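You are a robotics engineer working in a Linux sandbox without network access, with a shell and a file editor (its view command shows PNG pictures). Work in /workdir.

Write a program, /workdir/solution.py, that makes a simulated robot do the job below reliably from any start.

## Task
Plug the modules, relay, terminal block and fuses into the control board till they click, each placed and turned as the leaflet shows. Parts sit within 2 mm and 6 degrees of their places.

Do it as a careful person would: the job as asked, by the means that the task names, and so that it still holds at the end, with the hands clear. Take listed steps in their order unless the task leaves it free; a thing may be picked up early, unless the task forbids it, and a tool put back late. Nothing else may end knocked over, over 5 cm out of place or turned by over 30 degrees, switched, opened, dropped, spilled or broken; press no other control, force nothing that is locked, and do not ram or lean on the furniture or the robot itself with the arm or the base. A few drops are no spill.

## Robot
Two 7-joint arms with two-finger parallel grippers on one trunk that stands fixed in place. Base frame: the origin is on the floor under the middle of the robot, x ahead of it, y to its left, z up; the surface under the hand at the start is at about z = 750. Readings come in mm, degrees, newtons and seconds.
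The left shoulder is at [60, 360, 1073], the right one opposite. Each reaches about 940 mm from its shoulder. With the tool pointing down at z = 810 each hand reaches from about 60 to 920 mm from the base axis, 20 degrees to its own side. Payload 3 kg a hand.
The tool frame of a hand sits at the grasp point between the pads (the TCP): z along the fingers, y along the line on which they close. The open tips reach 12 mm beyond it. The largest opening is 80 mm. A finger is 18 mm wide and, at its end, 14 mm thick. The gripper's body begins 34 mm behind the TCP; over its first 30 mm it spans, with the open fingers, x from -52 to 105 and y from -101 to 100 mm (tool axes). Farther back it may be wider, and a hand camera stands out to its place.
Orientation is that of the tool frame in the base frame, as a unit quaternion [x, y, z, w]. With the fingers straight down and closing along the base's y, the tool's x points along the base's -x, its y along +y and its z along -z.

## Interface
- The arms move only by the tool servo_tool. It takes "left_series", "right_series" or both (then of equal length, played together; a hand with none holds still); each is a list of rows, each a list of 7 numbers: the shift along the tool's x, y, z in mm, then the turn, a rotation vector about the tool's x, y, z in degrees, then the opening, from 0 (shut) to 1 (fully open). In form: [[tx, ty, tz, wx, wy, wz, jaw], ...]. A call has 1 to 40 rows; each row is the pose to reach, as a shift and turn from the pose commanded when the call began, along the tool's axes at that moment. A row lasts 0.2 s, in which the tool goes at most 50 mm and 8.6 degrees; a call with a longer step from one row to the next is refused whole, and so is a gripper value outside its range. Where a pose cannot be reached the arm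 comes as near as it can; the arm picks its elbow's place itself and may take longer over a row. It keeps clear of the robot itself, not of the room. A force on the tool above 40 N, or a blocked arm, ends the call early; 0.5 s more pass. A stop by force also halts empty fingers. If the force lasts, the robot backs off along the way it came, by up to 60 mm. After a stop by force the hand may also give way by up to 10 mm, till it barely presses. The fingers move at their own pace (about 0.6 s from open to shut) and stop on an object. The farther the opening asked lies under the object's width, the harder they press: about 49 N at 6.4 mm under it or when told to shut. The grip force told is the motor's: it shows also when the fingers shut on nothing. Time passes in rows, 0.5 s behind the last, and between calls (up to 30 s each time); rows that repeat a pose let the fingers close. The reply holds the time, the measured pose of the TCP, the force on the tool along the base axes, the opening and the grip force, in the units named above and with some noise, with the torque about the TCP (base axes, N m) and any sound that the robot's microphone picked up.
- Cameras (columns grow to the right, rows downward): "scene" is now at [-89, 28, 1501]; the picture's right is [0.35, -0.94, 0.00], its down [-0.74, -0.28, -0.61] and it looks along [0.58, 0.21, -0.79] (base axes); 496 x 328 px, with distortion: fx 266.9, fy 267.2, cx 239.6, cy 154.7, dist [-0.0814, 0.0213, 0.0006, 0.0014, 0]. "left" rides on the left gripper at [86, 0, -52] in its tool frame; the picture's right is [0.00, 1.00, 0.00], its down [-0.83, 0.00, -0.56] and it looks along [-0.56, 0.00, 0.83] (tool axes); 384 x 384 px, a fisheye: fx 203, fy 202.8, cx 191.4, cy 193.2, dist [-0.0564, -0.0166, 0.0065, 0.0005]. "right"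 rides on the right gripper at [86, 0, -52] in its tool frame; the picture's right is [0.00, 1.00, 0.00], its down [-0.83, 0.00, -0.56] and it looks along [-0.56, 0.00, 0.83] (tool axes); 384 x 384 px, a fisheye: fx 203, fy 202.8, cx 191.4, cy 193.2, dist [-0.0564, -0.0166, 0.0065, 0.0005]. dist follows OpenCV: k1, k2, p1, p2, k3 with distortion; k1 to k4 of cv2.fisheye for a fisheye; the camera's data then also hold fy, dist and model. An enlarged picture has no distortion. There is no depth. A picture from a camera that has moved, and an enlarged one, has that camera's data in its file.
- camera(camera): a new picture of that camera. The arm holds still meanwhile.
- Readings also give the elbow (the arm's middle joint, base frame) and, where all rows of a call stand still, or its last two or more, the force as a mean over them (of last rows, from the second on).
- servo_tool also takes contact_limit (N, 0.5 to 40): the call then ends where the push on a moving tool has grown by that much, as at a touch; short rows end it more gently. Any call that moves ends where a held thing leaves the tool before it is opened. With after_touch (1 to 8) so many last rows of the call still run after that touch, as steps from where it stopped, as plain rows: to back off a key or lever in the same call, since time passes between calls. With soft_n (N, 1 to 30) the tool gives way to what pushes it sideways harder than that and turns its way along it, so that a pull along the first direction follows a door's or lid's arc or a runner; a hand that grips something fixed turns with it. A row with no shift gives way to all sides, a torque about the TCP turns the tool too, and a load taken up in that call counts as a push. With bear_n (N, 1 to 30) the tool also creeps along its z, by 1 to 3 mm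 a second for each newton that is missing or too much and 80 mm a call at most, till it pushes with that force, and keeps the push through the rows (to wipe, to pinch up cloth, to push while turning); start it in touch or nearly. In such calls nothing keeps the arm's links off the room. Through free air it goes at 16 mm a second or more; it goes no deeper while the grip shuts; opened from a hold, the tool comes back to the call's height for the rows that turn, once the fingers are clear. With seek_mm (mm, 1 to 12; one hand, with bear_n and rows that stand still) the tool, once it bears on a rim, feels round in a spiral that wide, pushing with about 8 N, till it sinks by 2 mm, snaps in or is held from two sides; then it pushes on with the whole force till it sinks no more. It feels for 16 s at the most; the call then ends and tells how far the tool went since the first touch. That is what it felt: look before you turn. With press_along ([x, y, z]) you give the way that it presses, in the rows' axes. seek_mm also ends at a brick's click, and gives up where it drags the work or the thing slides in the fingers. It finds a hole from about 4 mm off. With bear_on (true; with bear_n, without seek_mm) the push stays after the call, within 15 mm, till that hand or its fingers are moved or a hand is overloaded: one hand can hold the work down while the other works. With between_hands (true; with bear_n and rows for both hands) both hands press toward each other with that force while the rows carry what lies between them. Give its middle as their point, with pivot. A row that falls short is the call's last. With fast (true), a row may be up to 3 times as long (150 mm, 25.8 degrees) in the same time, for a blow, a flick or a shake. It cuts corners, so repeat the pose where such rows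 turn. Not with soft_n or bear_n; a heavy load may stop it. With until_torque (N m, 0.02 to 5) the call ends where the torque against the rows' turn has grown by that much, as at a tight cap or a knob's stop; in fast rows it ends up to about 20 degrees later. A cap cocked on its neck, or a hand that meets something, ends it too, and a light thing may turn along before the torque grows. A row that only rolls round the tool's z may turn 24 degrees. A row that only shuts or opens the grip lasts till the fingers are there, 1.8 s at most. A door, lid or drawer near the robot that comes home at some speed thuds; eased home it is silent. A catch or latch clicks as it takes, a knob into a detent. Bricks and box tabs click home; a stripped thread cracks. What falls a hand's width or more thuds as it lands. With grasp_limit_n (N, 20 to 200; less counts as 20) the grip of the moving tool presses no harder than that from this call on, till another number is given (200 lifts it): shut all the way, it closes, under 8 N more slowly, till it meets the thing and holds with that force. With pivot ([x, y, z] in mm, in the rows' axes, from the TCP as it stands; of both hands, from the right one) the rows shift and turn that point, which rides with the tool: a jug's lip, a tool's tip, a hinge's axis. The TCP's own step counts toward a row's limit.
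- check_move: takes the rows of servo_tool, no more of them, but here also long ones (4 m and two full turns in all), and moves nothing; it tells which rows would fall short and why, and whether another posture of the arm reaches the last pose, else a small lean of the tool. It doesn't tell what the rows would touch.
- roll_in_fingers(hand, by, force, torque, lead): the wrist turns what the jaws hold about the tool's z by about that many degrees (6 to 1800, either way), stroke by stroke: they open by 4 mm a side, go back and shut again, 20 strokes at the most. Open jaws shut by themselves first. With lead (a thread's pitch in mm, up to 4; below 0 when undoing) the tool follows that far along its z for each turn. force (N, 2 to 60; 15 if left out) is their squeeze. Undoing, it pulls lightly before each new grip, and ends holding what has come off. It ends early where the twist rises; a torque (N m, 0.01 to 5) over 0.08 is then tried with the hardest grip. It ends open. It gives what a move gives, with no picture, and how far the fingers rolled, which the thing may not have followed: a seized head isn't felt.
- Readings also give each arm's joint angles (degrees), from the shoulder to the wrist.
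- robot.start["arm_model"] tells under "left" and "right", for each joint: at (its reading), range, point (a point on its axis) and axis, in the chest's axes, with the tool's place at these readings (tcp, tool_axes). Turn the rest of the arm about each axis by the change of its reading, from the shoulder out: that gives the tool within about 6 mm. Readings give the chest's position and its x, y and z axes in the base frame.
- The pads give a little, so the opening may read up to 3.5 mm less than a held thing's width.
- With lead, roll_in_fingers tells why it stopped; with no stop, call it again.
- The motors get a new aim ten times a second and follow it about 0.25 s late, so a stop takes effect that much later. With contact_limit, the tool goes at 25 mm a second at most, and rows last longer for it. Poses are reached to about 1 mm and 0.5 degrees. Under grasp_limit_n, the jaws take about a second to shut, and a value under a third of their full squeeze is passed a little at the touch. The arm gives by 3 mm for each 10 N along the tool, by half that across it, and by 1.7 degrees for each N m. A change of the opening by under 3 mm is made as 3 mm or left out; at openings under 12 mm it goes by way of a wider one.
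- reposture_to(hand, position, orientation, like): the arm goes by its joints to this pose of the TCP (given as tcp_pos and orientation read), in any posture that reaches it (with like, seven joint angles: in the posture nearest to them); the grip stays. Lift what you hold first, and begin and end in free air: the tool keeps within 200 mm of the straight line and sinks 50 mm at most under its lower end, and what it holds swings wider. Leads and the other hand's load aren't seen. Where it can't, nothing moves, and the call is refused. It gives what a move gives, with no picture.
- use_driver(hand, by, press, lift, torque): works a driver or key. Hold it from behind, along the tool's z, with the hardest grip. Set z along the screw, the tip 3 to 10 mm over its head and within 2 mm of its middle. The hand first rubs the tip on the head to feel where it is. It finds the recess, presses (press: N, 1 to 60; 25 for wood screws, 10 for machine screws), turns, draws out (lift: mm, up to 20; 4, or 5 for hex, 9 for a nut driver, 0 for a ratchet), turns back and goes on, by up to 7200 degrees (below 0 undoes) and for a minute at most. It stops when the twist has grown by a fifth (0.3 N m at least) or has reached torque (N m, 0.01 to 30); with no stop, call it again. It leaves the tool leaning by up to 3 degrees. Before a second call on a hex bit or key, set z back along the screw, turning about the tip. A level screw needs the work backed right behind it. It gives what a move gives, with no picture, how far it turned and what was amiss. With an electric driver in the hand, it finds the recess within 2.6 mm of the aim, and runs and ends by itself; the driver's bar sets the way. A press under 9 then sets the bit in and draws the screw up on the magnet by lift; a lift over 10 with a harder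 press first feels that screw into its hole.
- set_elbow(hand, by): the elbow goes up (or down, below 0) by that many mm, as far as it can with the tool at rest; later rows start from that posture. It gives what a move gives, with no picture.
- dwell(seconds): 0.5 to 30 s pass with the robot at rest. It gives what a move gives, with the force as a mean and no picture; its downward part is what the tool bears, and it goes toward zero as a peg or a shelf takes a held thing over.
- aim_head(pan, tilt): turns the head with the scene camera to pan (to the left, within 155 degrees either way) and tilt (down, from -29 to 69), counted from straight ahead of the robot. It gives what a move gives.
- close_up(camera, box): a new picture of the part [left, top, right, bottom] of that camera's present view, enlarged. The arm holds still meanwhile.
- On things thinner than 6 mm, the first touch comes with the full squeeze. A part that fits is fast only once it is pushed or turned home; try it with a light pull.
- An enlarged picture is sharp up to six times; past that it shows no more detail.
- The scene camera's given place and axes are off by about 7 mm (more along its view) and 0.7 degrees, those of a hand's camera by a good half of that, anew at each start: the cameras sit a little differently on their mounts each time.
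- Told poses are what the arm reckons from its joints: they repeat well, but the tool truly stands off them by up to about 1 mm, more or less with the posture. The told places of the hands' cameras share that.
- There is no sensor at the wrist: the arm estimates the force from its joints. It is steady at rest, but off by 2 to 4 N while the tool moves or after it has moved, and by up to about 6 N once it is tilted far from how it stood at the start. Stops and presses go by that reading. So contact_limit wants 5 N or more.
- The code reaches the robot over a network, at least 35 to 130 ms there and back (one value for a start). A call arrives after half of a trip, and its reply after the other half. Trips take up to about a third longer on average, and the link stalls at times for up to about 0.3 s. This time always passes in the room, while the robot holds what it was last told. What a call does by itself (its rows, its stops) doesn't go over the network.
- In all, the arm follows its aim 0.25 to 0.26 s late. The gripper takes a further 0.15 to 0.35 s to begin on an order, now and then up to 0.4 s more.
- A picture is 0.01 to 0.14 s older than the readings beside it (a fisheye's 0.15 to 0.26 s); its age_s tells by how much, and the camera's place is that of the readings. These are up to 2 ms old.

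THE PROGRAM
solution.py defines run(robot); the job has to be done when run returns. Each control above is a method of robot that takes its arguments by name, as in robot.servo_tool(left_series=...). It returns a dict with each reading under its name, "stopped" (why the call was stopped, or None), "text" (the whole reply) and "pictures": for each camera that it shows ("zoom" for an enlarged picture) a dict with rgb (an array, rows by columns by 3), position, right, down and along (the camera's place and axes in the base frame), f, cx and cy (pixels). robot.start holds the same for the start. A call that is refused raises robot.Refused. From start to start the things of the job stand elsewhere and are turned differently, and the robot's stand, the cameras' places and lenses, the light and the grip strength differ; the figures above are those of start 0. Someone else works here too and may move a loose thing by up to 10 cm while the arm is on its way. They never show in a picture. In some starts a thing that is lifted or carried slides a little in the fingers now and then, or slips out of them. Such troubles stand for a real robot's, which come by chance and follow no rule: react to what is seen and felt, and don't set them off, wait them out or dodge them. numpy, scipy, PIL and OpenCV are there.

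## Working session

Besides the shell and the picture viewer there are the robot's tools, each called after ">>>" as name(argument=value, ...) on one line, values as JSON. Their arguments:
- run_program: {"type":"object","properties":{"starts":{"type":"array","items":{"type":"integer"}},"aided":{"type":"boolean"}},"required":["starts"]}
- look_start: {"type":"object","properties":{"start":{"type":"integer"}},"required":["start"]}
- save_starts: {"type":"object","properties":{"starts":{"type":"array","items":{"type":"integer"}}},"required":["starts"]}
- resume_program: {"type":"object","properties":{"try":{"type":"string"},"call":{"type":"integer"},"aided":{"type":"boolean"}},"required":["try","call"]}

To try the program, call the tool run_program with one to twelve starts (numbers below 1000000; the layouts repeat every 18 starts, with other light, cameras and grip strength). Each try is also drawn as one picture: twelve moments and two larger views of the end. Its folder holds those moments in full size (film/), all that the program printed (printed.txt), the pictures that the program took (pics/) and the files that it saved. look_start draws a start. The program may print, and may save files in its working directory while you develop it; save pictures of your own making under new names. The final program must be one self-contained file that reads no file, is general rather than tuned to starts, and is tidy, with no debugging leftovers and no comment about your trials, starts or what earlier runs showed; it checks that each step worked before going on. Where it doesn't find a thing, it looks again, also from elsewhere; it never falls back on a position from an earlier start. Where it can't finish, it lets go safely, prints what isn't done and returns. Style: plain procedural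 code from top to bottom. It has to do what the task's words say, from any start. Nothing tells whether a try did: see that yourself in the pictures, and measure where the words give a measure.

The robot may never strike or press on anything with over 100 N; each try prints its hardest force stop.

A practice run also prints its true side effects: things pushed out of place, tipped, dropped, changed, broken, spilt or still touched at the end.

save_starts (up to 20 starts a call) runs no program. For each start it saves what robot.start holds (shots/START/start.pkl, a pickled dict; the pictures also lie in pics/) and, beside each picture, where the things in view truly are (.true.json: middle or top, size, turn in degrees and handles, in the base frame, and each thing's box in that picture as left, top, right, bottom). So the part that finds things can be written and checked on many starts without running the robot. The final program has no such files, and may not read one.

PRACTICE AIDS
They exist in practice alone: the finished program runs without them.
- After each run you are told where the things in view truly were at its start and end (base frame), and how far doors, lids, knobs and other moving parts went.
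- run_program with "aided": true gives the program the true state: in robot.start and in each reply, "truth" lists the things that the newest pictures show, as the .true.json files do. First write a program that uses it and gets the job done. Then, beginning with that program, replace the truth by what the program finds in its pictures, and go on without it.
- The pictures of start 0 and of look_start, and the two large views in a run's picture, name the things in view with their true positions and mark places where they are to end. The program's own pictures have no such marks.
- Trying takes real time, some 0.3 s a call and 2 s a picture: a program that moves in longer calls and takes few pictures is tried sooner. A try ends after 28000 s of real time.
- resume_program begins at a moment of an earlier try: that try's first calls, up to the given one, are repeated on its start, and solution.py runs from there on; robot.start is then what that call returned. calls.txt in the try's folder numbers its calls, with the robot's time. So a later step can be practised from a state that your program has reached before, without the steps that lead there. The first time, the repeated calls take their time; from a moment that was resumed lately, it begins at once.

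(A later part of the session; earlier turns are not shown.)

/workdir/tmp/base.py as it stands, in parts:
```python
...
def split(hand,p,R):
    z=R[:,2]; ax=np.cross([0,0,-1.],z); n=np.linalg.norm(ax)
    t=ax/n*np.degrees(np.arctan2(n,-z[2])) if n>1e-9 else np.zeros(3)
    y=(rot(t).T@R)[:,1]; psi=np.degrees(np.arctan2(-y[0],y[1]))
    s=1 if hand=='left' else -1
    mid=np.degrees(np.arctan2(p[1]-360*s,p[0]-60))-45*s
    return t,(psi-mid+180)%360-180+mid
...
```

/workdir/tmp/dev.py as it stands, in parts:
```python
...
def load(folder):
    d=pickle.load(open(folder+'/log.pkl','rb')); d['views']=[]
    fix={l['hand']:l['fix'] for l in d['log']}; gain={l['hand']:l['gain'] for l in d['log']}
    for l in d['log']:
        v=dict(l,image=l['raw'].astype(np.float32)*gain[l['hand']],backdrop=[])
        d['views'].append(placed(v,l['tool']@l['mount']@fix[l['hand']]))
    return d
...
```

View /workdir/runs/057_start111/film.png

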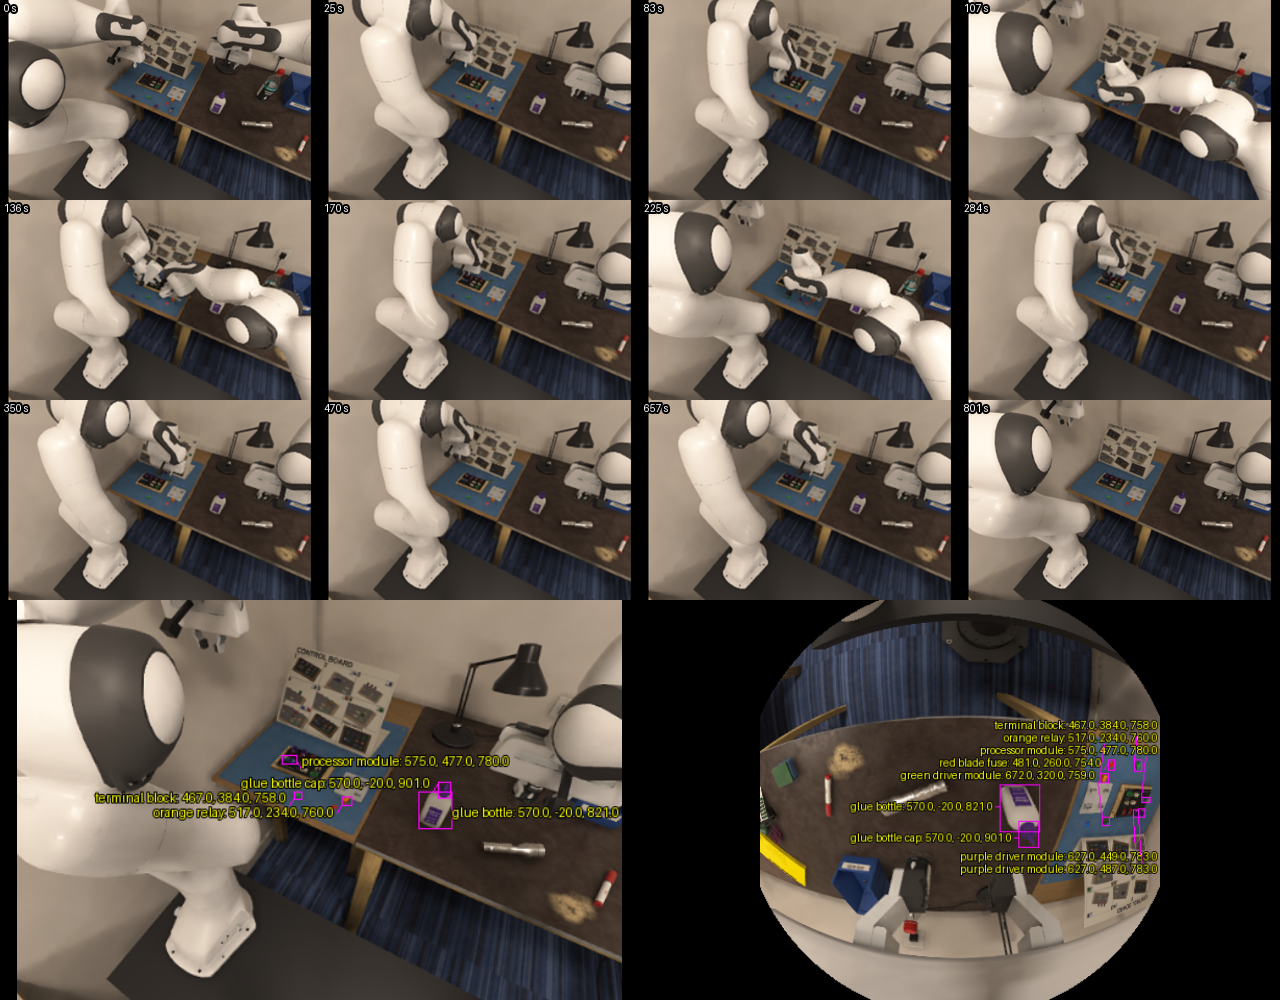

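```bash
cd /workdir && for s in 111 112 117; do echo == $s; grep -v "close_up" runs/057_start$s/calls.txt | awk '$1>100' | awk '{printf "%s:%s:%s ", $1,int($2),substr($4,1,3); if (NF>4) printf "[%s] ", substr($0,index($0,$5),60)}' | cut -c1-1900; echo; done
```

```text
== 111
101:140:ser 102:142:ser 103:143:ser 104:145:ser 105:148:rep 106:150:rep 107:152:rep 108:153:ser 109:154:ser 112:156:ser 113:157:ser 114:158:ser 115:160:ser 116:164:ser 117:166:ser 118:167:ser 119:168:ser 120:169:ser 121:170:ser 122:172:ser 123:173:ser 124:174:ser 125:175:ser 126:177:ser 128:179:ser 129:184:rep 130:186:ser 132:190:ser 134:193:ser 135:195:ser 136:197:ser 137:198:ser 138:200:ser 139:201:ser 140:202:ser 141:204:rep 142:206:rep 143:207:rep 144:209:rep 145:210:ser 146:211:ser 147:213:ser 148:214:ser 149:215:ser 150:217:ser 152:221:rep 153:225:rep 154:226:ser 156:230:ser 158:232:ser 159:234:ser 160:236:ser 161:237:ser 162:238:ser 163:240:rep 164:242:rep 165:244:rep 166:246:rep 167:249:rep 168:250:ser 170:254:ser 172:257:ser 173:258:ser 174:261:ser 175:262:ser 176:263:ser 177:267:rep 178:269:rep 179:270:rep 180:271:ser 181:273:ser 184:274:ser 185:275:ser 186:277:ser 187:278:ser 188:284:ser 189:285:ser 190:286:ser 191:287:ser 192:289:ser 193:290:ser 194:291:ser 195:292:ser 196:293:ser 197:295:ser 198:296:ser 200:299:ser 201:302:rep 202:304:ser 204:309:ser 206:312:ser 207:314:ser 208:315:ser 209:317:ser 210:318:ser 211:320:ser 212:321:ser 213:322:ser 214:325:rep 215:326:rep 216:328:rep 217:329:ser 218:330:ser 219:332:ser 220:333:ser 221:335:ser 222:336:ser 224:338:ser 225:340:ser 226:341:ser 227:344:ser 228:345:ser 229:348:rep 230:348:cam 231:350:rep 232:350:cam 245:353:rep 258:380:cam 259:382:rep 260:383:cam 261:384:rep 262:384:cam 263:387:rep 264:387:cam 265:392:rep 266:392:cam 295:401:rep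 324:406:rep 353:410:rep 382:414:rep 411:446:cam 412:448:rep 413:449:cam 414:450:rep 415:450:cam 416:453:rep 417:453:cam 418:458:rep 419:458:cam 420:461:rep 421:461:cam 422:463:rep 423:463:cam 452:469:rep 481:475:rep 510:483:rep 539:488:rep 568:492:rep 597:496:rep 626:529:cam 627:531:rep 628:531:cam 641:534:rep 654:563:cam 655:565:rep 656:565:cam 657:566:rep 658:566:cam 659:

== 112
102:139:ser 104:142:ser 105:144:ser 106:146:ser 107:147:ser 108:149:ser 109:153:rep 110:154:rep 111:156:rep 112:157:ser 113:158:ser 116:160:ser 117:161:ser 118:163:ser 119:164:ser 120:173:ser 121:174:ser 122:176:ser 123:177:ser 124:178:ser 125:179:ser 126:180:ser 127:182:ser 128:183:ser 129:185:ser 131:187:ser 132:190:rep 133:193:rep 134:194:ser 136:198:ser 138:201:ser 139:202:ser 140:204:ser 141:206:ser 142:207:ser 143:209:rep 144:211:rep 145:213:rep 146:214:ser 148:218:ser 150:221:ser 151:222:ser 152:224:ser 153:226:ser 154:227:ser 155:231:rep 156:233:rep 157:235:rep 158:236:ser 159:237:ser 162:239:ser 163:240:ser 164:241:ser 165:243:ser 166:256:ser 167:257:ser 168:259:ser 169:260:ser 170:261:ser 171:262:ser 172:263:ser 173:265:ser 174:266:ser 175:267:ser 177:270:ser 178:275:rep 179:277:ser 181:282:ser 183:285:ser 184:287:ser 185:289:ser 186:290:ser 187:292:ser 188:293:ser 189:294:ser 190:296:rep 191:298:rep 192:299:rep 193:300:ser 194:301:ser 195:302:ser 196:304:ser 197:305:ser 198:306:ser 200:308:ser 201:311:ser 202:312:ser 203:314:ser 204:315:ser 205:317:rep 206:317:cam 207:318:rep 208:318:cam 221:322:rep 234:346:cam 235:347:rep 236:347:cam 237:350:rep 238:350:cam 239:352:rep 240:352:cam 241:358:rep 242:358:cam 271:367:rep 300:372:rep 329:376:rep 358:380:rep 387:413:cam 388:415:rep 389:416:cam 390:417:rep 391:417:cam 392:420:rep 393:420:cam 394:426:rep 395:426:cam 396:428:rep 397:429:cam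 398:431:rep 399:431:cam 412:435:rep 425:440:rep 438:446:rep 451:450:rep 464:453:rep 477:456:rep 490:486:cam 491:488:rep 492:488:cam 501:492:rep 510:507:cam 511:508:rep 512:508:cam 513:510:rep 514:511:cam 515:513:rep 516:513:cam 517:519:rep 518:519:cam 526:525:rep 534:529:rep 542:531:rep 550:533:rep 558:553:cam 559:555:rep 560:555:cam 561:557:rep 562:557:cam 563:560:rep 564:560:cam 565:565:rep 566:565:cam 567:568:rep 568:568:cam 569:570:rep 570:571:cam 584:575:rep 598:580:rep 612:

== 117
111:115:rep 125:143:rep 126:146:rep 127:147:ser 129:151:ser 131:154:ser 132:156:ser 133:158:ser 134:159:ser 135:160:ser 136:162:rep 137:164:rep 138:166:rep 139:168:rep 140:169:ser 142:174:rep 143:175:ser 145:179:ser 147:181:ser 148:183:ser 149:185:ser 150:186:ser 151:187:ser 152:191:rep 153:193:rep 154:195:rep 155:196:ser 156:197:ser 159:198:ser 160:199:ser 161:201:ser 162:202:ser 163:207:ser 164:208:ser 165:210:ser 166:211:ser 167:212:ser 168:213:ser 169:214:ser 170:215:ser 171:217:ser 172:218:ser 174:221:ser 175:226:rep 176:227:ser 178:233:ser 180:236:ser 181:239:rep 182:240:ser 184:244:rep 185:246:ser 187:251:ser 189:254:ser 190:256:ser 191:257:ser 192:259:ser 193:261:ser 194:262:ser 195:263:rep 196:264:rep 197:265:rep 198:266:rep 199:267:ser 200:268:ser 201:270:ser 202:271:ser 203:273:ser 204:274:ser 206:279:rep 207:284:rep 208:285:ser 210:289:ser 212:292:ser 213:293:ser 214:295:ser 215:297:ser 216:298:ser 217:299:rep 218:300:rep 219:301:rep 220:303:rep 221:304:rep 222:306:rep 223:308:ser 225:313:ser 227:316:ser 228:317:ser 229:319:ser 230:321:ser 231:322:ser 232:326:rep 233:327:rep 234:329:rep 235:330:ser 236:331:ser 239:333:ser 240:334:ser 241:336:ser 242:341:ser 243:342:ser 244:343:ser 245:345:ser 246:346:ser 247:347:ser 248:348:ser 249:349:ser 250:351:ser 251:352:ser 253:355:ser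 254:358:rep 255:360:ser 257:365:ser 259:368:ser 260:369:ser 261:371:ser 262:372:ser 263:374:ser 264:376:ser 265:377:ser 266:378:rep 267:379:rep 268:380:ser 269:382:ser 270:383:ser 271:385:rep 272:385:cam 273:387:rep 274:387:cam 281:390:rep 288:403:cam 289:405:rep 290:405:cam 291:407:rep 292:407:cam 293:410:rep 294:410:cam 295:415:rep 296:415:cam 305:422:rep 314:425:rep 323:427:rep 332:430:rep 341:449:cam 342:451:rep 343:451:cam 344:452:rep 345:453:cam 346:456:rep 347:456:cam 348:461:rep 349:461:cam 350:464:rep 351:464:cam 352:465:rep 353:465:cam 367:469:rep 381:472:rep 395:479:rep 409:
```

```bash
cd /workdir && python3 - <<'P'
import sys,cv2,numpy as np,json,glob
ims=[]
for run,ks in (('057_start111',(203,205,223)),('057_start112',(180,182,199)),('057_start117',(186,188,205)),('057_start117',(256,258))):
    d=f'runs/{run}/'
    calls=[l.split() for l in open(d+'calls.txt') if l[0].isdigit()]
    zooms=sorted(glob.glob(d+'pics/*_zoom.png'),key=lambda f:int(f.split('/')[-1].split('_')[0]))
    Z=dict(zip([int(c[0]) for c in calls if c[3]=='close_up'],zooms))
    for k in ks:
        im=cv2.resize(cv2.imread(Z[k]),(300,300),interpolation=cv2.INTER_AREA); j=json.load(open(Z[k][:-3]+'json'))
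        cv2.putText(im,run[-3:]+':'+str(k),(3,14),0,0.5,(0,255,255),1); ims.append(im)
        p=np.array(j['position']);a=np.array(j['along']); print(run,k,p.round(),(p+a*(759-p[2])/a[2]).round())
while len(ims)%3: ims.append(ims[0]*0)
cv2.imwrite('tmp/k5.png',np.vstack([np.hstack(ims[i:i+3]) for i in range(0,len(ims),3)]))
P
```

```text
057_start111 203 [591. 418. 886.] [677. 403. 759.]
057_start111 205 [590. 419. 842.] [646. 409. 759.]
057_start111 223 [467. 225. 868.] [481. 298. 759.]
057_start112 180 [578. 536. 887.] [591. 450. 759.]
057_start112 182 [577. 535. 842.] [585. 479. 759.]
057_start112 199 [421. 296. 869.] [432. 222. 759.]
057_start117 186 [517. 239. 865.] [627. 270. 759.]
057_start117 188 [542. 255. 842.] [597. 265. 759.]
057_start117 205 [363. 197. 866.] [434. 210. 759.]
057_start117 256 [362. 403. 886.] [448. 400. 759.]
057_start117 258 [363. 402. 842.] [419. 400. 759.]
```

View /workdir/tmp/k5.png

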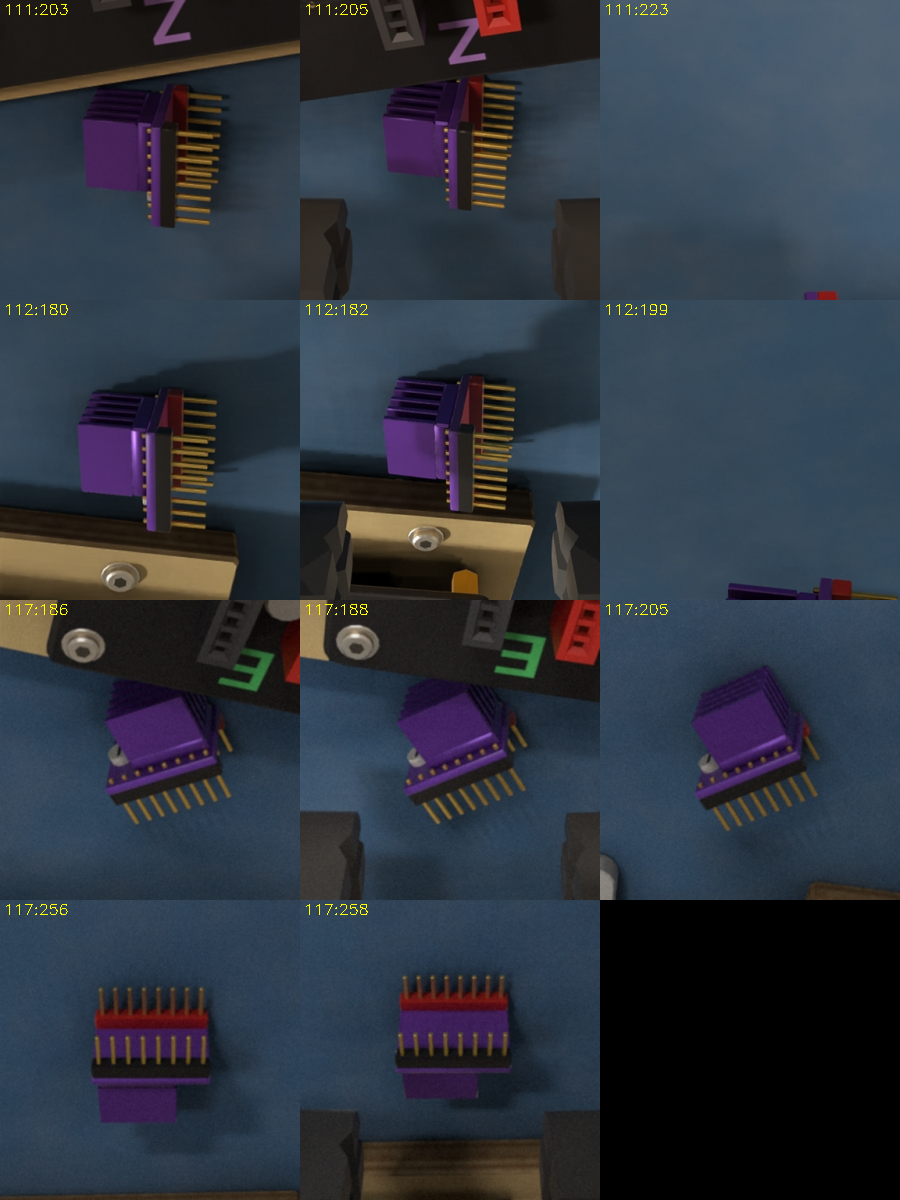

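```bash
cd /workdir; python3 - <<'P'
import sys,cv2,numpy as np,json,glob
ims=[]
for run,k0,n in (('057_start111',224,3),('057_start112',200,3),('057_start117',268,3)):
    d=f'runs/{run}/'
    calls=[l.split() for l in open(d+'calls.txt') if l[0].isdigit()]
    pics=sorted([f for f in glob.glob(d+'pics/*.png') if 'zoom' not in f and not f.split('/')[-1].startswith('000')],key=lambda f:int(f.split('/')[-1].split('_')[0]))
    cams=[int(c[0]) for c in calls if c[3]=='camera']; print(len(cams),len(pics))
    for k,f in [(k,f) for k,f in zip(cams,pics) if k>k0][:n]:
        im=cv2.imread(f); j=json.load(open(f[:-3]+'json'))
        cv2.putText(im,run[-3:]+':'+str(k),(3,14),0,0.5,(0,255,255),1); ims.append(im)
        print(run,k,f[-14:],np.round(j['position']))
cv2.imwrite('tmp/k5.png',np.vstack([np.hstack(ims[i:i+3]) for i in range(0,len(ims),3)]))
P
sed -n '206,230p' runs/057_start111/calls.txt | tr '\n' ';'; echo; sed -n '183,206p' runs/057_start112/calls.txt | tr '\n' ';'; echo;  sed -n '254,272p' runs/057_start117/calls.txt | tr '\n' ';'
```

```text
47 47
057_start111 230 s/263_left.png [466. 500. 983.]
057_start111 232 s/266_left.png [466. 310. 984.]
057_start111 258 s/292_left.png [467. 500. 984.]
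47 47
057_start112 206 s/237_left.png [416. 401. 984.]
057_start112 208 s/240_left.png [416. 210. 984.]
057_start112 234 s/266_left.png [417. 400. 984.]
49 49
057_start117 272 s/304_left.png [416. 398. 984.]
057_start117 274 s/306_left.png [415. 210. 983.]
057_start117 288 s/320_left.png [416. 398. 983.]
206 312.9 s servo_tool;207 314.0 s servo_tool;208 315.4 s servo_tool;209 317.5 s servo_tool;210 318.8 s servo_tool;211 320.6 s servo_tool;212 321.9 s servo_tool;213 322.9 s servo_tool;214 325.0 s reposture_to;215 326.6 s reposture_to;216 328.2 s reposture_to;217 329.2 s servo_tool;218 330.8 s servo_tool;219 332.4 s servo_tool;220 333.7 s servo_tool;221 335.2 s servo_tool;222 336.4 s servo_tool;223 336.5 s close_up;224 338.6 s servo_tool;225 340.9 s servo_tool;226 341.9 s servo_tool;227 344.2 s servo_tool;228 345.4 s servo_tool;229 348.6 s reposture_to;230 348.7 s camera;
183 285.6 s servo_tool;184 287.0 s servo_tool;185 289.1 s servo_tool;186 290.3 s servo_tool;187 292.3 s servo_tool;188 293.6 s servo_tool;189 294.6 s servo_tool;190 296.2 s reposture_to;191 298.0 s reposture_to;192 299.3 s reposture_to;193 300.3 s servo_tool;194 301.5 s servo_tool;195 302.8 s servo_tool;196 304.0 s servo_tool;197 305.4 s servo_tool;198 306.6 s servo_tool;199 306.7 s close_up;200 308.8 s servo_tool;201 311.2 s servo_tool;202 312.3 s servo_tool;203 314.0 s servo_tool;204 315.2 s servo_tool;205 317.3 s reposture_to;206 317.4 s camera;
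254 358.4 s reposture_to;255 360.0 s servo_tool;256 360.1 s close_up;257 365.1 s servo_tool;258 365.1 s close_up;259 368.3 s servo_tool;260 369.7 s servo_tool;261 371.5 s servo_tool;262 372.9 s servo_tool;263 374.8 s servo_tool;264 376.1 s servo_tool;265 377.1 s servo_tool;266 378.5 s reposture_to;267 379.7 s reposture_to;268 380.7 s servo_tool;269 382.2 s servo_tool;270 383.4 s servo_tool;271 385.2 s reposture_to;272 385.3 s camera;
```

View /workdir/tmp/k5.png

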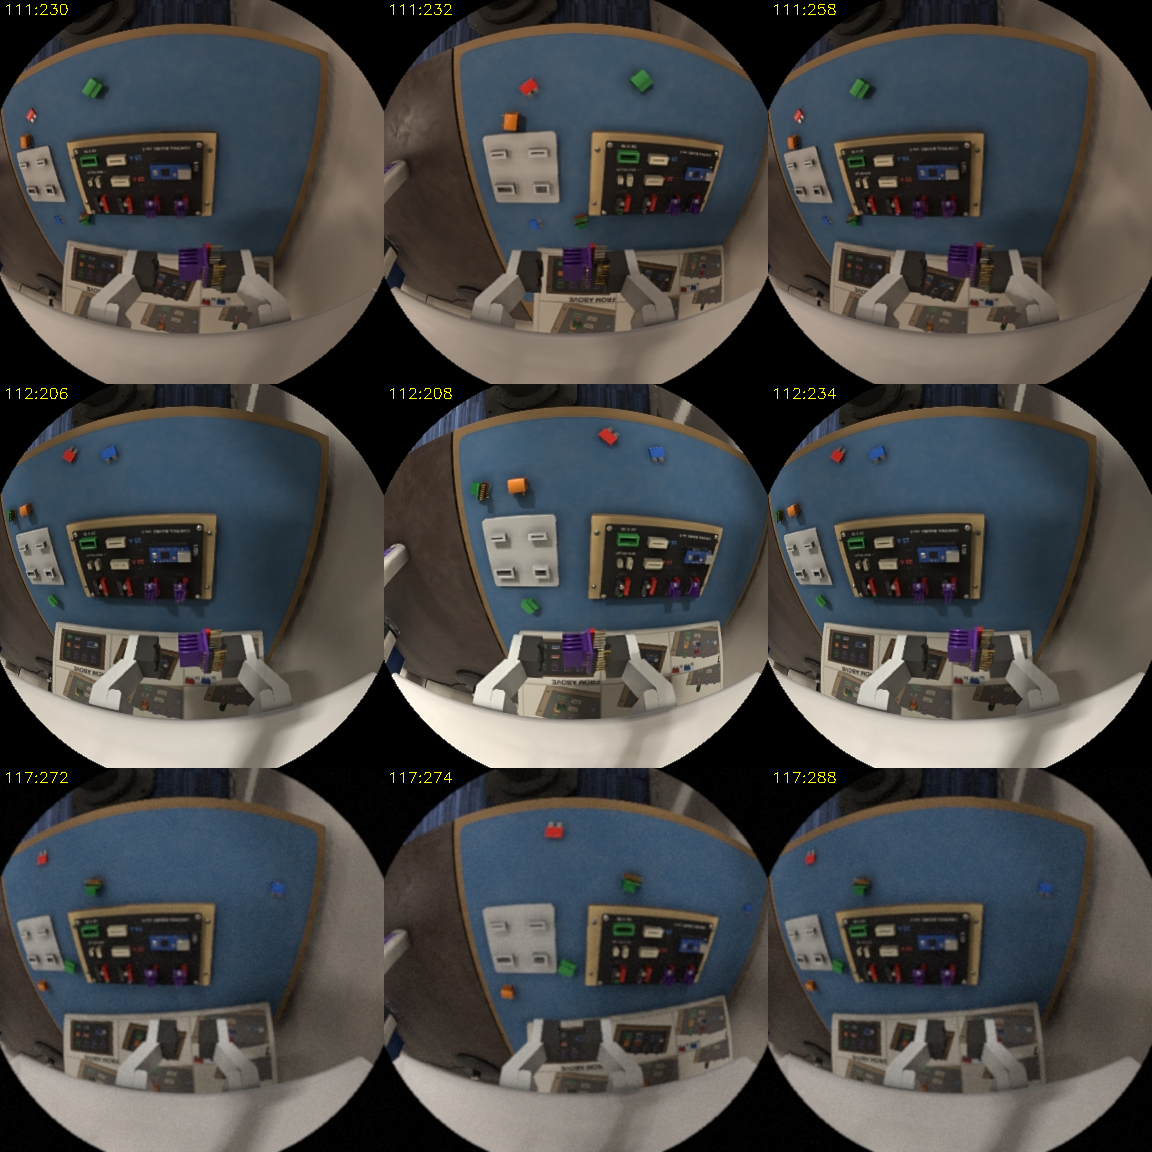

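```bash
cd /workdir; python3 - <<'P'
import glob,re
for f in sorted(glob.glob('runs/0[2-5]*/said.txt')):
    L=open(f).read().split('\n'); name=''
    for i,l in enumerate(L):
        if l.startswith('====='): name=l[6:20]
        if l.startswith('gap') and 'driver' in name:
            g,w=map(float,l.split()[1:3])
            if w>22.5:
                pl=[x for x in L[:i] if x.startswith('plan')][-1]
                print(f.split('/')[1],name,pl[5:70],'|',l,'|',' / '.join(x[:34] for x in L[i+1:i+4] if x[:4] in('set ','LOST','wipe')))
P
grep -n "def driver_blocks" -A16 src/20_models.py; grep -n "def hand_boxes" -A14 src/*.py
```

```text
022_start11 purple driver  left move [0.,0.,0.,-26.6] 23.4 aside -40 [-90.5,-75.9,7.7] | gap 21.1 23.5 | set down [160.3,-115.1,12.3] 21.1 
022_start11 purple driver  left move [24.8,3.2,0.,97.3] 24.3 aside -20 [-217.8,6.5,7.1] | gap 19.3 24.3 | set down [161.7,-111.3,21.7] 18.9 
022_start12 purple driver  left move [10.1,-8.2,0.,51.1] 24.6 aside -20 [-182.8,-65.8,8.] | gap 20.0 24.6 | set down [120.4,-113.9,13.9] 19.7 
023_start11 purple driver  left move [0.,0.,0.,-26.5] 23.5 [-91.6,-75.7,5.1] | gap 21.1 23.6 | set down [161.,-100.2,12.6] 21.1 F
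023_start11 purple driver  left move [25.,-1.1,0.,87.4] 25.1 [-220.,7.4,5.] | gap 19.6 24.0 | set down [161.7,-96.4,21.6] 19.6 F
023_start12 purple driver  left move [10.2,-8.1,0.,51.4] 24.7 [-183.,-65.7,7.6] | gap 19.7 24.7 | set down [119.8,-113.7,14.8] 19.7 
024_start10 purple driver  left move [0.,0.,0.,-195.9] 29.3 [-2.2,-78.8,6.9] | gap 13.7 29.3 | set down [139.,-147.9,12.6] 13.7 F
024_start4 purple driver  left move [0.,0.,0.,98.3] 23.5 [-118.6,42.1,6.9] | gap 22.4 23.5 | set down [118.4,-115.8,14.1] 21.3 
024_start7 purple driver  left move [6.5,-13.5,0.,115.5] 26.2 [-171.7,60.3,6.8] | gap 19.9 26.3 | LOST [31.6,-103.5,18.4] 0.0 False
025_start10 purple driver  left move [0.,0.,0.,-14.5] 29.4 [-2.1,-79.2,7.1] | gap 13.7 29.3 | set down [138.8,-147.4,12.1] 13.7 
025_start10 green driver 4 left move [-17.,-24.7,0.,-214.6] 24.8 [171.5,92.,7.4] | gap 19.8 24.8 | set down [140.3,-147.8,14.9] 19.8 
025_start15 green driver 3 left move [0.,0.,0.,-20.4] 27.8 [-36.3,-82.9,7.7] | gap 20.2 25.7 | set down [197.7,-100.1,12.9] 20.2 
025_start3 purple driver  left move [0.,0.,0.,-9.4] 23.4 [26.5,78.1,7.] | gap 22.4 23.5 | set down [220.,-129.4,12.8] 22.4 F
026_start13 purple driver  left move [0.,0.,0.,-185.1] 26.7 [-73.5,-79.8,6.9] | gap 25.2 26.7 | set down [120.,-114.2,12.6] 24.9 F
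026_start17 purple driver  left move [0.,0.,0.,-39.3] 23.6 [-169.,-76.6,9.1] | gap 20.0 23.5 | set down [122.2,-114.8,12.6] 20.0 
026_start17 green driver 4 left move [0.,0.,0.,-8.8] 25.4 [-48.5,-76.,9.9] | gap 20.0 25.5 | set down [120.1,-117.9,12.6] 20.0 
026_start6 purple driver  left move [0.,0.,0.,-9.7] 25.1 [-19.6,-77.6,7.1] | gap 21.6 25.4 | set down [140.1,-114.3,13.4] 21.6 
026_start9 purple driver  left move [0.,0.,0.,10.6] 23.3 [61.3,77.7,6.8] | gap 20.7 23.3 | set down [136.9,-97.5,12.7] 20.7 F
027_start24 purple driver  left move [0.,0.,0.,-20.1] 23.6 [-19.3,-77.8,7.] | gap 21.5 25.5 | set down [121.4,-114.7,11.9] 21.5 
027_start27 purple driver  left move [0.,0.,0.,10.4] 23.3 [61.4,77.9,6.6] | gap 20.5 23.2 | set down [116.8,-97.5,12.6] 20.9 F
027_start30 purple driver  left move [10.2,-8.1,0.,51.7] 24.8 [-184.8,-65.7,5.8] | gap 20.2 24.7 | set down [140.,-112.4,13.6] 20.2 F
027_start35 purple driver  left move [0.,0.,0.,141.1] 23.6 [-172.1,-76.5,6.5] | gap 20.8 23.6 | set down [123.8,-114.3,12.5] 20.8 
027_start35 green driver 5 left move [0.,0.,0.,-8.3] 25.3 [-49.7,-75.8,6.6] | gap 20.0 25.7 | set down [119.7,-117.6,12.5] 20.0 
032_start21 purple driver  left move [0.,0.,0.,-10.2] 23.5 [26.6,78.1,6.8] | gap 21.6 25.5 | set down [219.1,-130.5,12.3] 21.6 
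032_start22 purple driver  left move [0.,0.,0.,-81.5] 23.5 [-120.7,41.3,7.] | gap 21.6 23.5 | set down [118.9,-114.9,13.] 21.6 F
032_start28 purple driver  left move [0.,0.,0.,-15.] 29.3 [-1.5,-79.3,7.5] | gap 20.1 29.3 | set down [179.2,-148.6,12.4] 20.1 
032_start28 green driver 4 left move [-17.1,-24.6,0.,-214.8] 24.7 [171.6,92.1,7.7] | gap 19.7 24.7 | set down [179.8,-148.9,15.] 19.7 F
032_start29 purple driver  left move [0.,0.,0.,-197.1] 25.4 [-91.3,-75.8,6.1] | gap 21.4 25.4 | set down [159.8,-114.9,13.2] 21.1 
032_start29 purple driver  left move [25.,-1.3,0.,86.9] 25.1 [-218.2,6.3,6.4] | gap 20.1 24.0 | set down [160.7,-111.2,20.1] 20.1 
032_start31 purple driver  left move [0.,0.,0.,-185.3] 26.7 [-72.5,-80.1,7.8] | gap 25.2 26.7 | set down [120.5,-113.9,12.8] 25.2 
032_start43 purple driver  left move [6.4,-13.6,0.,115.4] 26.2 [-172.2,60.7,6.4] | gap 20.6 26.3 | set down [83.8,-147.1,22.1] 20.6 F
034_start39 purple driver  left move [0.,0.,0.,-10.3] 23.5 [26.5,78.3,6.6] | gap 21.5 23.5 | set down [119.2,-114.8,12.7] 21.5 
034_start40 purple driver  left move [0.,0.,0.,97.8] 23.6 [-120.,42.1,6.7] | gap 22.5 23.5 | set down [119.6,-116.,12.9] 22.2 F
034_start42 purple driver  left move [0.,0.,0.,-0.2] 26.8 [-19.8,-77.6,6.7] | gap 21.6 25.5 | LOST [141.6,-113.9,13.3] 0.0 False
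034_start45 purple driver  left move [0.,0.,0.,10.6] 23.3 [61.5,78.4,6.5] | gap 20.5 23.3 | set down [117.4,-97.6,13.7] 20.5 F
034_start47 purple driver  left move [0.,0.,0.,-17.5] 25.4 [-89.7,-75.8,10.] | gap 22.4 23.5 | set down [160.4,-100.,12.9] 22.0 F
034_start47 purple driver  left move [25.,-1.5,0.,86.6] 25.2 [-217.4,6.4,7.2] | gap 20.5 25.1 | set down [162.3,-97.2,19.1] 20.5 F
034_start51 green driver 4 left move [0.,0.,0.,-20.9] 27.6 [-36.,-83.1,7.8] | gap 20.6 27.8 | set down [197.4,-99.1,13.2] 20.6 F
038_start46 purple driver  left move [0.,0.,0.,-195.2] 29.3 [-1.8,-79.5,6.7] | gap 13.4 29.3 | set down [178.8,-117.,12.7] 13.4 F
038_start46 green driver 5 left move [-7.4,-10.7,0.,-34.6] 23.7 [171.8,91.9,8.4] | gap 19.8 23.7 | set down [175.,-121.3,14.3] 19.8 F
038_start48 purple driver  left move [10.2,-8.,0.,51.8] 24.7 [-183.,-66.2,8.6] | gap 20.1 24.7 | set down [140.7,-113.,14.4] 20.1 F
038_start49 purple driver  left move [0.,0.,0.,-5.9] 26.2 [-72.9,-79.7,7.4] | gap 21.4 25.4 | set down [120.2,-114.7,12.8] 21.4 
038_start53 purple driver  left move [0.,0.,0.,141.1] 23.6 [-171.5,-76.9,7.1] | gap 20.2 23.6 | set down [123.5,-114.3,13.1] 20.2 
038_start53 green driver 4 left move [0.,0.,0.,-8.2] 25.3 [-49.5,-75.9,7.2] | gap 19.8 25.7 | set down [120.,-116.7,13.2] 19.8 F
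038_start57 purple driver  left move [0.,0.,0.,-10.1] 23.5 [26.5,78.1,6.8] | gap 22.4 23.5 | set down [120.,-114.3,12.7] 22.4 F
038_start58 purple driver  left move [0.,0.,0.,97.9] 23.5 [-120.2,41.8,6.7] | gap 22.3 23.5 | set down [120.8,-114.5,12.8] 22.3 
038_start60 purple driver  left move [0.,0.,0.,-180.] 26.7 [-20.3,-77.6,5.9] | gap 21.8 25.5 | set down [139.8,-115.6,13.2] 21.4 
039_start60 purple driver  left move [0.,0.,0.,-0.3] 26.8 [-19.6,-77.6,6.9] | gap 22.4 25.5 | set down [140.1,-114.1,12.8] 22.1 
039_start65 purple driver  left move [0.,0.,0.,-16.7] 25.5 [-90.6,-75.7,7.] | gap 21.6 23.5 | set down [160.5,-115.1,12.4] 21.3 
039_start65 purple driver  left move [25.,-1.2,0.,87.2] 25.2 [-220.1,7.5,5.6] | gap 20.2 24.0 | set down [-191.5,9.4,20.2] 20.2 Fa
039_start83 purple driver  left move [0.,0.,0.,-16.8] 25.5 [-90.8,-75.7,6.8] | gap 21.7 23.5 | set down [161.9,-114.4,12.9] 21.4 
039_start83 purple driver  left move [24.8,3.1,0.,97.1] 24.1 [-218.2,6.8,6.6] | gap 20.4 24.0 | set down [-193.2,9.7,20.4] 20.4 Fa
041_start63 purple driver  left move [0.,0.,0.,10.7] 23.3 [61.3,77.9,6.7] | gap 20.5 23.3 | set down [117.2,-97.7,13.2] 20.5 F
041_start66 purple driver  left move [10.2,-8.1,0.,51.7] 24.7 [-182.7,-65.7,7.9] | gap 19.8 24.7 | set down [140.4,-114.1,15.1] 19.8 
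041_start67 purple driver  left move [0.,0.,0.,-5.5] 26.7 [-73.5,-79.4,6.6] | gap 21.5 25.5 | set down [120.9,-114.4,12.1] 21.5 
041_start69 green driver 5 left move [0.,0.,0.,-20.7] 27.7 [-35.7,-83.1,8.] | gap 20.2 27.8 | set down [139.5,-117.3,12.9] 20.0 
041_start71 purple driver  left move [0.,0.,0.,-39.1] 23.6 [-171.9,-76.7,6.7] | gap 20.5 23.6 | set down [124.4,-114.4,11.7] 20.5 
041_start71 green driver 4 left move [0.,0.,0.,-8.2] 25.3 [-49.6,-75.8,7.] | gap 20.0 25.7 | set down [119.9,-116.3,11.7] 20.0 
044_start75 purple driver  left move [0.,0.,0.,0.] 25.4 [26.9,77.3,7.8] | gap 22.4 23.5 | set down [220.8,-129.8,13.] 22.4 F
044_start76 purple driver  left move [0.,0.,0.,98.1] 23.5 [-120.2,42.2,7.] | gap 22.4 23.5 | set down [120.4,-114.5,11.8] 22.4 
044_start78 purple driver  left move [0.,0.,0.,-180.1] 26.8 [-19.8,-77.6,6.5] | gap 21.4 25.5 | set down [140.2,-114.5,13.] 21.4 F
044_start79 purple driver  left move [6.5,-13.5,0.,115.5] 26.2 [-171.9,60.4,6.6] | gap 21.1 23.5 | LOST [-167.1,49.5,46.] 0.0 unplann
044_start79 purple driver  left move [6.5,-13.5,0.,115.6] 23.7 [-175.,56.7,6.7] | gap 20.8 23.5 | set down [63.4,-116.6,21.6] 20.8 F
044_start81 purple driver  left move [0.,0.,0.,10.9] 23.3 [61.1,77.3,7.9] | gap 20.8 23.2 | set down [117.1,-97.2,13.2] 20.7 F
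044_start82 purple driver  left move [0.,0.,0.,-15.3] 29.3 [-2.3,-78.9,6.3] | gap 26.6 29.3 | set down [139.2,-147.8,12.5] 26.5 
044_start84 purple driver  left move [10.2,-8.,0.,52.] 24.7 [-183.5,-65.7,7.4] | gap 20.1 24.7 | set down [140.2,-114.2,13.9] 20.1 
044_start85 purple driver  left move [0.,0.,0.,-185.] 26.7 [-73.8,-79.9,6.6] | gap 25.2 26.7 | set down [120.4,-113.8,12.8] 24.8 
105:def driver_blocks(stuff):
106-    return ([(stuff, (0, 0, 3.35), (15.2, 20.3, 1.6)), (stuff, (0, 2.45, 5.6), (11.2, 13.85, 2.9)),
107-             ('red', (-6.35, 0, 1.27), (2.54, 20.25, 2.54)), ('black', (6.35, 0, 1.27), (2.54, 20.25, 2.54)),
108-             ('steel', (0, -7.7, 5.15), (4.6, 4.6, 2), 'disc')]
109-            + [(stuff, (2.55 * k, 2.45, 11.6), (1, 13.85, 9.05)) for k in range(-2, 3)]
110-            + pin_row(-6.35, 8, 4.95) + pin_row(6.35, 8, 4.95))
111-
112-
113-def relay_blocks():
114-    return ([('orange', (0, 0, 7.75), axis + (18.2, 14.5, 14.5)) for axis in (EX, EY, EZ)]
115-            + [('black', (-7.1, 0, 15.5), (3, 13.2, 0.1))] + pin_row(-6.1, 4, 0) + pin_row(6.1, 2, 0))
116-
117-
118-def terminal_blocks():
119-    ways = np.arange(-3, 4, 2) * PITCH
120-    return ([('green', (0, 0, 6.2), (20.7, 12.5, 12)), ('green', (0, 0, -3.55), (19.9, 6.75, 7.5))]
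121-            + [('steel', (x, -2.45, 12.2), (3.85, 3.85, 0.2), 'disc') for x in ways]
src/20_models.py:60:def hand_boxes(opening, margin=0.0):
src/20_models.py-61-    """The fingers, the gripper's body and its camera as boxes in the tool frame."""
src/20_models.py-62-    boxes = [((-21, -104, -100), (21, 104, -34)), ((-52, -16, -88), (-20, 16, -46))]
src/20_models.py-63-    for side in (-1, 1):
src/20_models.py-64-        for wide, inner, outer, back, front in ((9, 0, 14, -7, 12), (10, 8, 20, -15, -7), (11, 9, 28, -34, -15)):
src/20_models.py-65-            ys = sorted((side * (opening / 2 + inner), side * (opening / 2 + outer)))
src/20_models.py-66-            boxes.append(((-wide, ys[0], back), (wide, ys[1], front)))
src/20_models.py-67-    boxes = np.array(boxes, float)
src/20_models.py-68-    return boxes[:, 0] - margin, boxes[:, 1] + margin
src/20_models.py-69-
src/20_models.py-70-
src/20_models.py-71-def board_blocks():
src/20_models.py-72-    """The control board: x to its right, y to its back, z up from the middle of its top face."""
src/20_models.py-73-    sockets = [('black', (-46, -22 + y), (40.6, 5.25)) for y in (-7.62, 7.62)]
src/20_models.py-74-    for x in (-57, -19, 19, 57):
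```

```bash
cd /workdir && cat tmp/off.py tmp/k3.py; python3 - <<'P'
import pickle,collections
R=pickle.load(open('/workdir/tmp/k3a.pkl','rb')); print(len(R),collections.Counter(r[4] for r in R))
P
nproc
```

```text
exec(open('/workdir/tmp/s6.py').read().split("def support")[0])
import time
if not os.path.exists('/workdir/tmp/poses.pkl'):
    R=pickle.load(open('/workdir/tmp/cands.pkl','rb')); out=[]
    for res in R:
        L=[]
        for t,C in res:
            good=[c for c in C if (lambda e:e[0]<7 and abs(e[1])<12 and abs(e[2])<15)(wrong(t,c[0]))] or C
            pose=max(good,key=lambda c:c[1])[0]; M=MODELS[SHORT[t['name']]]
            L.append((SHORT[t['name']],nudged(pose,np.r_[np.array(t['centre'])-carry(pose,M['middle']),0,0,0]),len(good)<len(C)))
        out.append(L)
    pickle.dump(out,open('/workdir/tmp/poses.pkl','wb'))
POSES=pickle.load(open('/workdir/tmp/poses.pkl','rb'))
class Fake:
    class Refused(Exception): pass
    def reposture_to(s,hand,position,orientation,like):
        n=dict(live['now']); n[hand+'_tcp_pos']=position; n[hand+'_orientation']=orientation; n[hand+'_joint angles']=like; n['stopped']=None; s.n+=1; return n
def world(s):
    r=Fake(); r.n=0; r.start=pickle.load(open(f'/workdir/shots/{s}/start.pkl','rb')); set_up(r)
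    d=registered(s); V=tagged(d,'whole'); measure_site(V[1],d['board']); site['plugged']=[]; site['loose']=[]; find_holder(V[1])
    site['loose']=[dict(name=n,model=MODELS[n],pose=p) for n,p,_ in POSES[s]]
    for h in ('right','left'):
        assert park(h); hands[h]['parked']=joints(h)
    return r
def tell(part,plan):
    if plan is None: return 'NONE'
    T=part['pose']@plan['at']; lh=lean_and_heading(plan['hand'],T)
    a=np.degrees(np.arccos(min(1,np.abs(plan["at"][:3,1]).max())))
    return plan['hand'][0]+plan['use'][0]+('' if plan['use']!='move' and np.linalg.norm(lh[:2])<15 else '[l%d a%d%s]'%(np.linalg.norm(lh[:2]),a,'XYZ'[np.abs(plan['at'][:3,1]).argmax()]))
exec(open('/workdir/tmp/off.py').read())
N=int(sys.argv[1]); out=sys.argv[2]
def drop(name,x,y,rng):
    M=MODELS[name]
    for _ in range(6):
        side=[(90,0,0),(-90,0,0),(0,90,0),(0,-90,0)][rng.integers(2 if 'fuse' in name or 'term' in name else 4)]
        if name=='processor': side=[(0,0,0),(180,0,0)][rng.integers(2)]
        p=dict(name=name,model=M,pose=frame((0,0,rng.uniform(0,360)))@frame(side))
        base=17 if abs(x)<85 and abs(y)<55 else 0
        h=carry(inverse(site['holders'][0]),carry(site['mat'],(x,y,0))) if site['holders'] else (99,99)
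        if abs(h[0])<48 and abs(h[1])<52: base=4.8
        p['pose'][:3,3]+=carry(site['mat'],(x,y,base+0.3))-(*middle_of(p)[:2],heights(p).min())
        e=site['leaflet_ends']
        room=np.vstack([solids(pose,m['low'],m['high'],0) for m,pose in fixtures()+bodies(site['plugged'])]+[solids(site['borders'][1],(-1500,35,-800),(1500,400,1500),0),solids(site['borders'][0]@frame((-26,0,0)),(e[0],0,-100),(e[1],400,900),0)])
        if clearance(solids(p['pose'],M['low'],M['high'],0),room)>=0: return p
def job(L):
    world(L); rng=np.random.default_rng(L); res=[]
    while len(res)<N:
        k=rng.integers(9); name=STEPS[k][0]
        site['loose']=[]; site['plugged']=[dict(name=n,model=MODELS[n],pose=seat_of(j)) for j,(n,_,_) in enumerate(STEPS[:k])]
        x,y=rng.uniform(-265,300),rng.uniform(-195,200)
        p=drop(name,x,y,rng)
        if p is None: continue
        site['loose']=[p]; plan=plan_pick(p)
        r={'give':'g','plug':'p','move':'m'}[plan['use']] if plan else 'D' if plan_drag(p) else 'X'
        c=middle_of(p); b=carry(inverse(site['borders'][0]),c); e=site['leaflet_ends']
        res.append((L,k,x,y,r,p['pose'],b[1],b[0]-e[0],b[0]-e[1],carry(inverse(site['borders'][1]),c)[1]))
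    return res
with Pool(2) as p: R=sum(p.map(job,range(18),1),[])
pickle.dump(R,open(out,'wb'))
import collections; print(collections.Counter(r[4] for r in R))
for r in R:
    if r[4]=='X': print('L%d %-14s mat %4.0f %4.0f  behind foot %4.0f  from left end %4.0f right end %4.0f  wall-border %4.0f'%(r[0],STEPS[r[1]][0],r[2],r[3],*r[6:]))
720 Counter({'m': 433, 'g': 157, 'X': 67, 'D': 45, 'p': 18})
2
```

```bash
cd /workdir && sed -n 71,104p src/20_models.py; grep -n "BOARD_HEIGHT\|^TABLE" src/10_head.py src/20_models.py; sed -n '/^def measure_site/,/^def leaflet_ends/p' src/50_room.py | head -60; cat tmp/t_log.py
```

```text
def board_blocks():
    """The control board: x to its right, y to its back, z up from the middle of its top face."""
    sockets = [('black', (-46, -22 + y), (40.6, 5.25)) for y in (-7.62, 7.62)]
    for x in (-57, -19, 19, 57):
        sockets += [('red', (x - 6.35, 30), (5.25, 22.8)), ('black', (x + 6.35, 30), (5.25, 22.8))]
    sockets += [('cream', (19, -6), (24.05, 10.05)), ('cream', (19, -36), (24.05, 10.05)),
                ('cream', (51.9, -6), (5.25, 12.65)), ('cream', (64.1, -6), (5.25, 7.55)),
                ('green', (58, -38), (24.45, 12.05))]
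    return ([(stuff, (*middle, SOCKET_TOP / 2), (*size, SOCKET_TOP)) for stuff, middle, size in sockets]
            + [('black', (0, 0, -0.8), (170, 110, 1.6)), ('wood', (0, 0, -13.5), (200, 124, 9))])


def holder_blocks():
    """The loose parts holder, from the middle of its underside."""
    cups = [((-26, 26), (21.2, 14), (14, 7)), ((26, 26), (28.1, 14), (21, 7)), ((-26, -26), (22.6, 7.5), (15.5, 1.5)),
            ((26, -26), (22.6, 7.5), (15.5, 1.5))]
    return ([('steel', (0, 0, 2.4), (96, 104, 4.8))] + [('steel', (*at, 9), (*size, 8.5)) for at, size, _ in cups]
            + [('black', (*at, 13.25), (*hole, 0.1)) for at, _, hole in cups])


def pin_row(x, count, top, along_x=False):
    places = [(x, y) for y in (np.arange(count) - (count - 1) / 2) * PITCH]
    return [('gold', (*place[::-1 if along_x else 1], (top - 6) / 2), (0.64, 0.64, top + 6)) for place in places]


# A part's frame has the board's axes when it is plugged in, and its origin where it then meets its socket.
def processor_blocks():
    return ([('navy', (0, 0, 3.35), (44.8, 18.3, 1.6)), ('steel', (-17, 0, 7.3), (13.6, 11.9, 6.3)),
             ('black', (-23.8, 0, 7.3), (0.2, 9, 3.8)), ('black', (5.1, 0, 4.6), (10, 10, 0.9)),
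             ('steel', (16.5, 0, 5.15), (4.5, 5.9, 2))]
            + [('black', (0, y, 1.27), (38.1, 2.54, 2.54)) for y in (-7.62, 7.62)]
            + pin_row(-7.62, 15, 4.95, True) + pin_row(7.62, 15, 4.95, True))


src/20_models.py:132:BOARD_HEIGHT = 17.0
def measure_site(view, board):
    """Notes the board, the mat's borders (at the leaflet's foot, left, front, right) and the leaflet's ends."""
    mat = frame((0, 0, turn_of(board)[2]), board[:3, 3] - BOARD_HEIGHT * EZ)
    sides = ((0, (-200, 200), (66, 220)), (90, (-170, 60), (150, 350)), (180, (-200, 200), (100, 300)),
             (270, (-60, 170), (150, 350)))
    borders = [mat_border(view, mat, *side)[0] for side in sides]
    site.update(board=board, mat=mat, borders=borders, leaflet_ends=leaflet_ends(view, borders[0]))


def find_board():
    """Finds the board roughly from high above, moving aside if it is not in sight; tells whether that worked."""
    start = tool('left')
    for shift in ((0, 0, 0), (120, -80, 0), (60, -200, 0)):
        if any(shift):
            glide('left', frame(shift=shift) @ start, contact_limit=15)
        view = glance('left')
        ahead = np.r_[tool('left')[:2, 3] + (280, -130), TABLE]
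        hands['left']['gain'] *= balance(view, ahead)
        board, cost = flat_search(BOARD, view, TABLE + BOARD_HEIGHT, ahead, 400, 4, range(0, 360, 5))
        say('board cost', round(cost, 2))
        if cost < 1.7:
            measure_site(view, board)
            return True
    return False
import pickle, time
LOG, TXT = [], []
_view_of, _act = view_of, act
def view_of(hand, picture):
    v = _view_of(hand, picture)
    if picture is not hands[hand]['lens'] or not LOG:
        LOG.append(dict({k: v[k] for k in ('f', 'centre', 'tool', 'screens', 'dist') if k in v}, hand=hand, tag=live.get('tag'), raw=picture['rgb'], gain=hands[hand]['gain'],
                        mount=hands[hand]['mount'], fix=hands[hand]['fix'], gap=gap(hand), clock=live['now']['clock']))
    return v
def act(control, **kw):
    r = _act(control, **kw); TXT.append((live.get('tag'), control, {k: v for k, v in kw.items() if 'series' not in k}, r['text'])); return r
def save(**extra):
    keep = {k: ([{a: b for a, b in p.items() if a != 'model'} for p in v] if k in ('loose', 'plugged') else v) for k, v in site.items()}
    pickle.dump(dict(log=LOG, txt=TXT, site=keep, **extra), open('log.pkl', 'wb'))
np.set_printoptions(precision=2, suppress=True, linewidth=170)
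```

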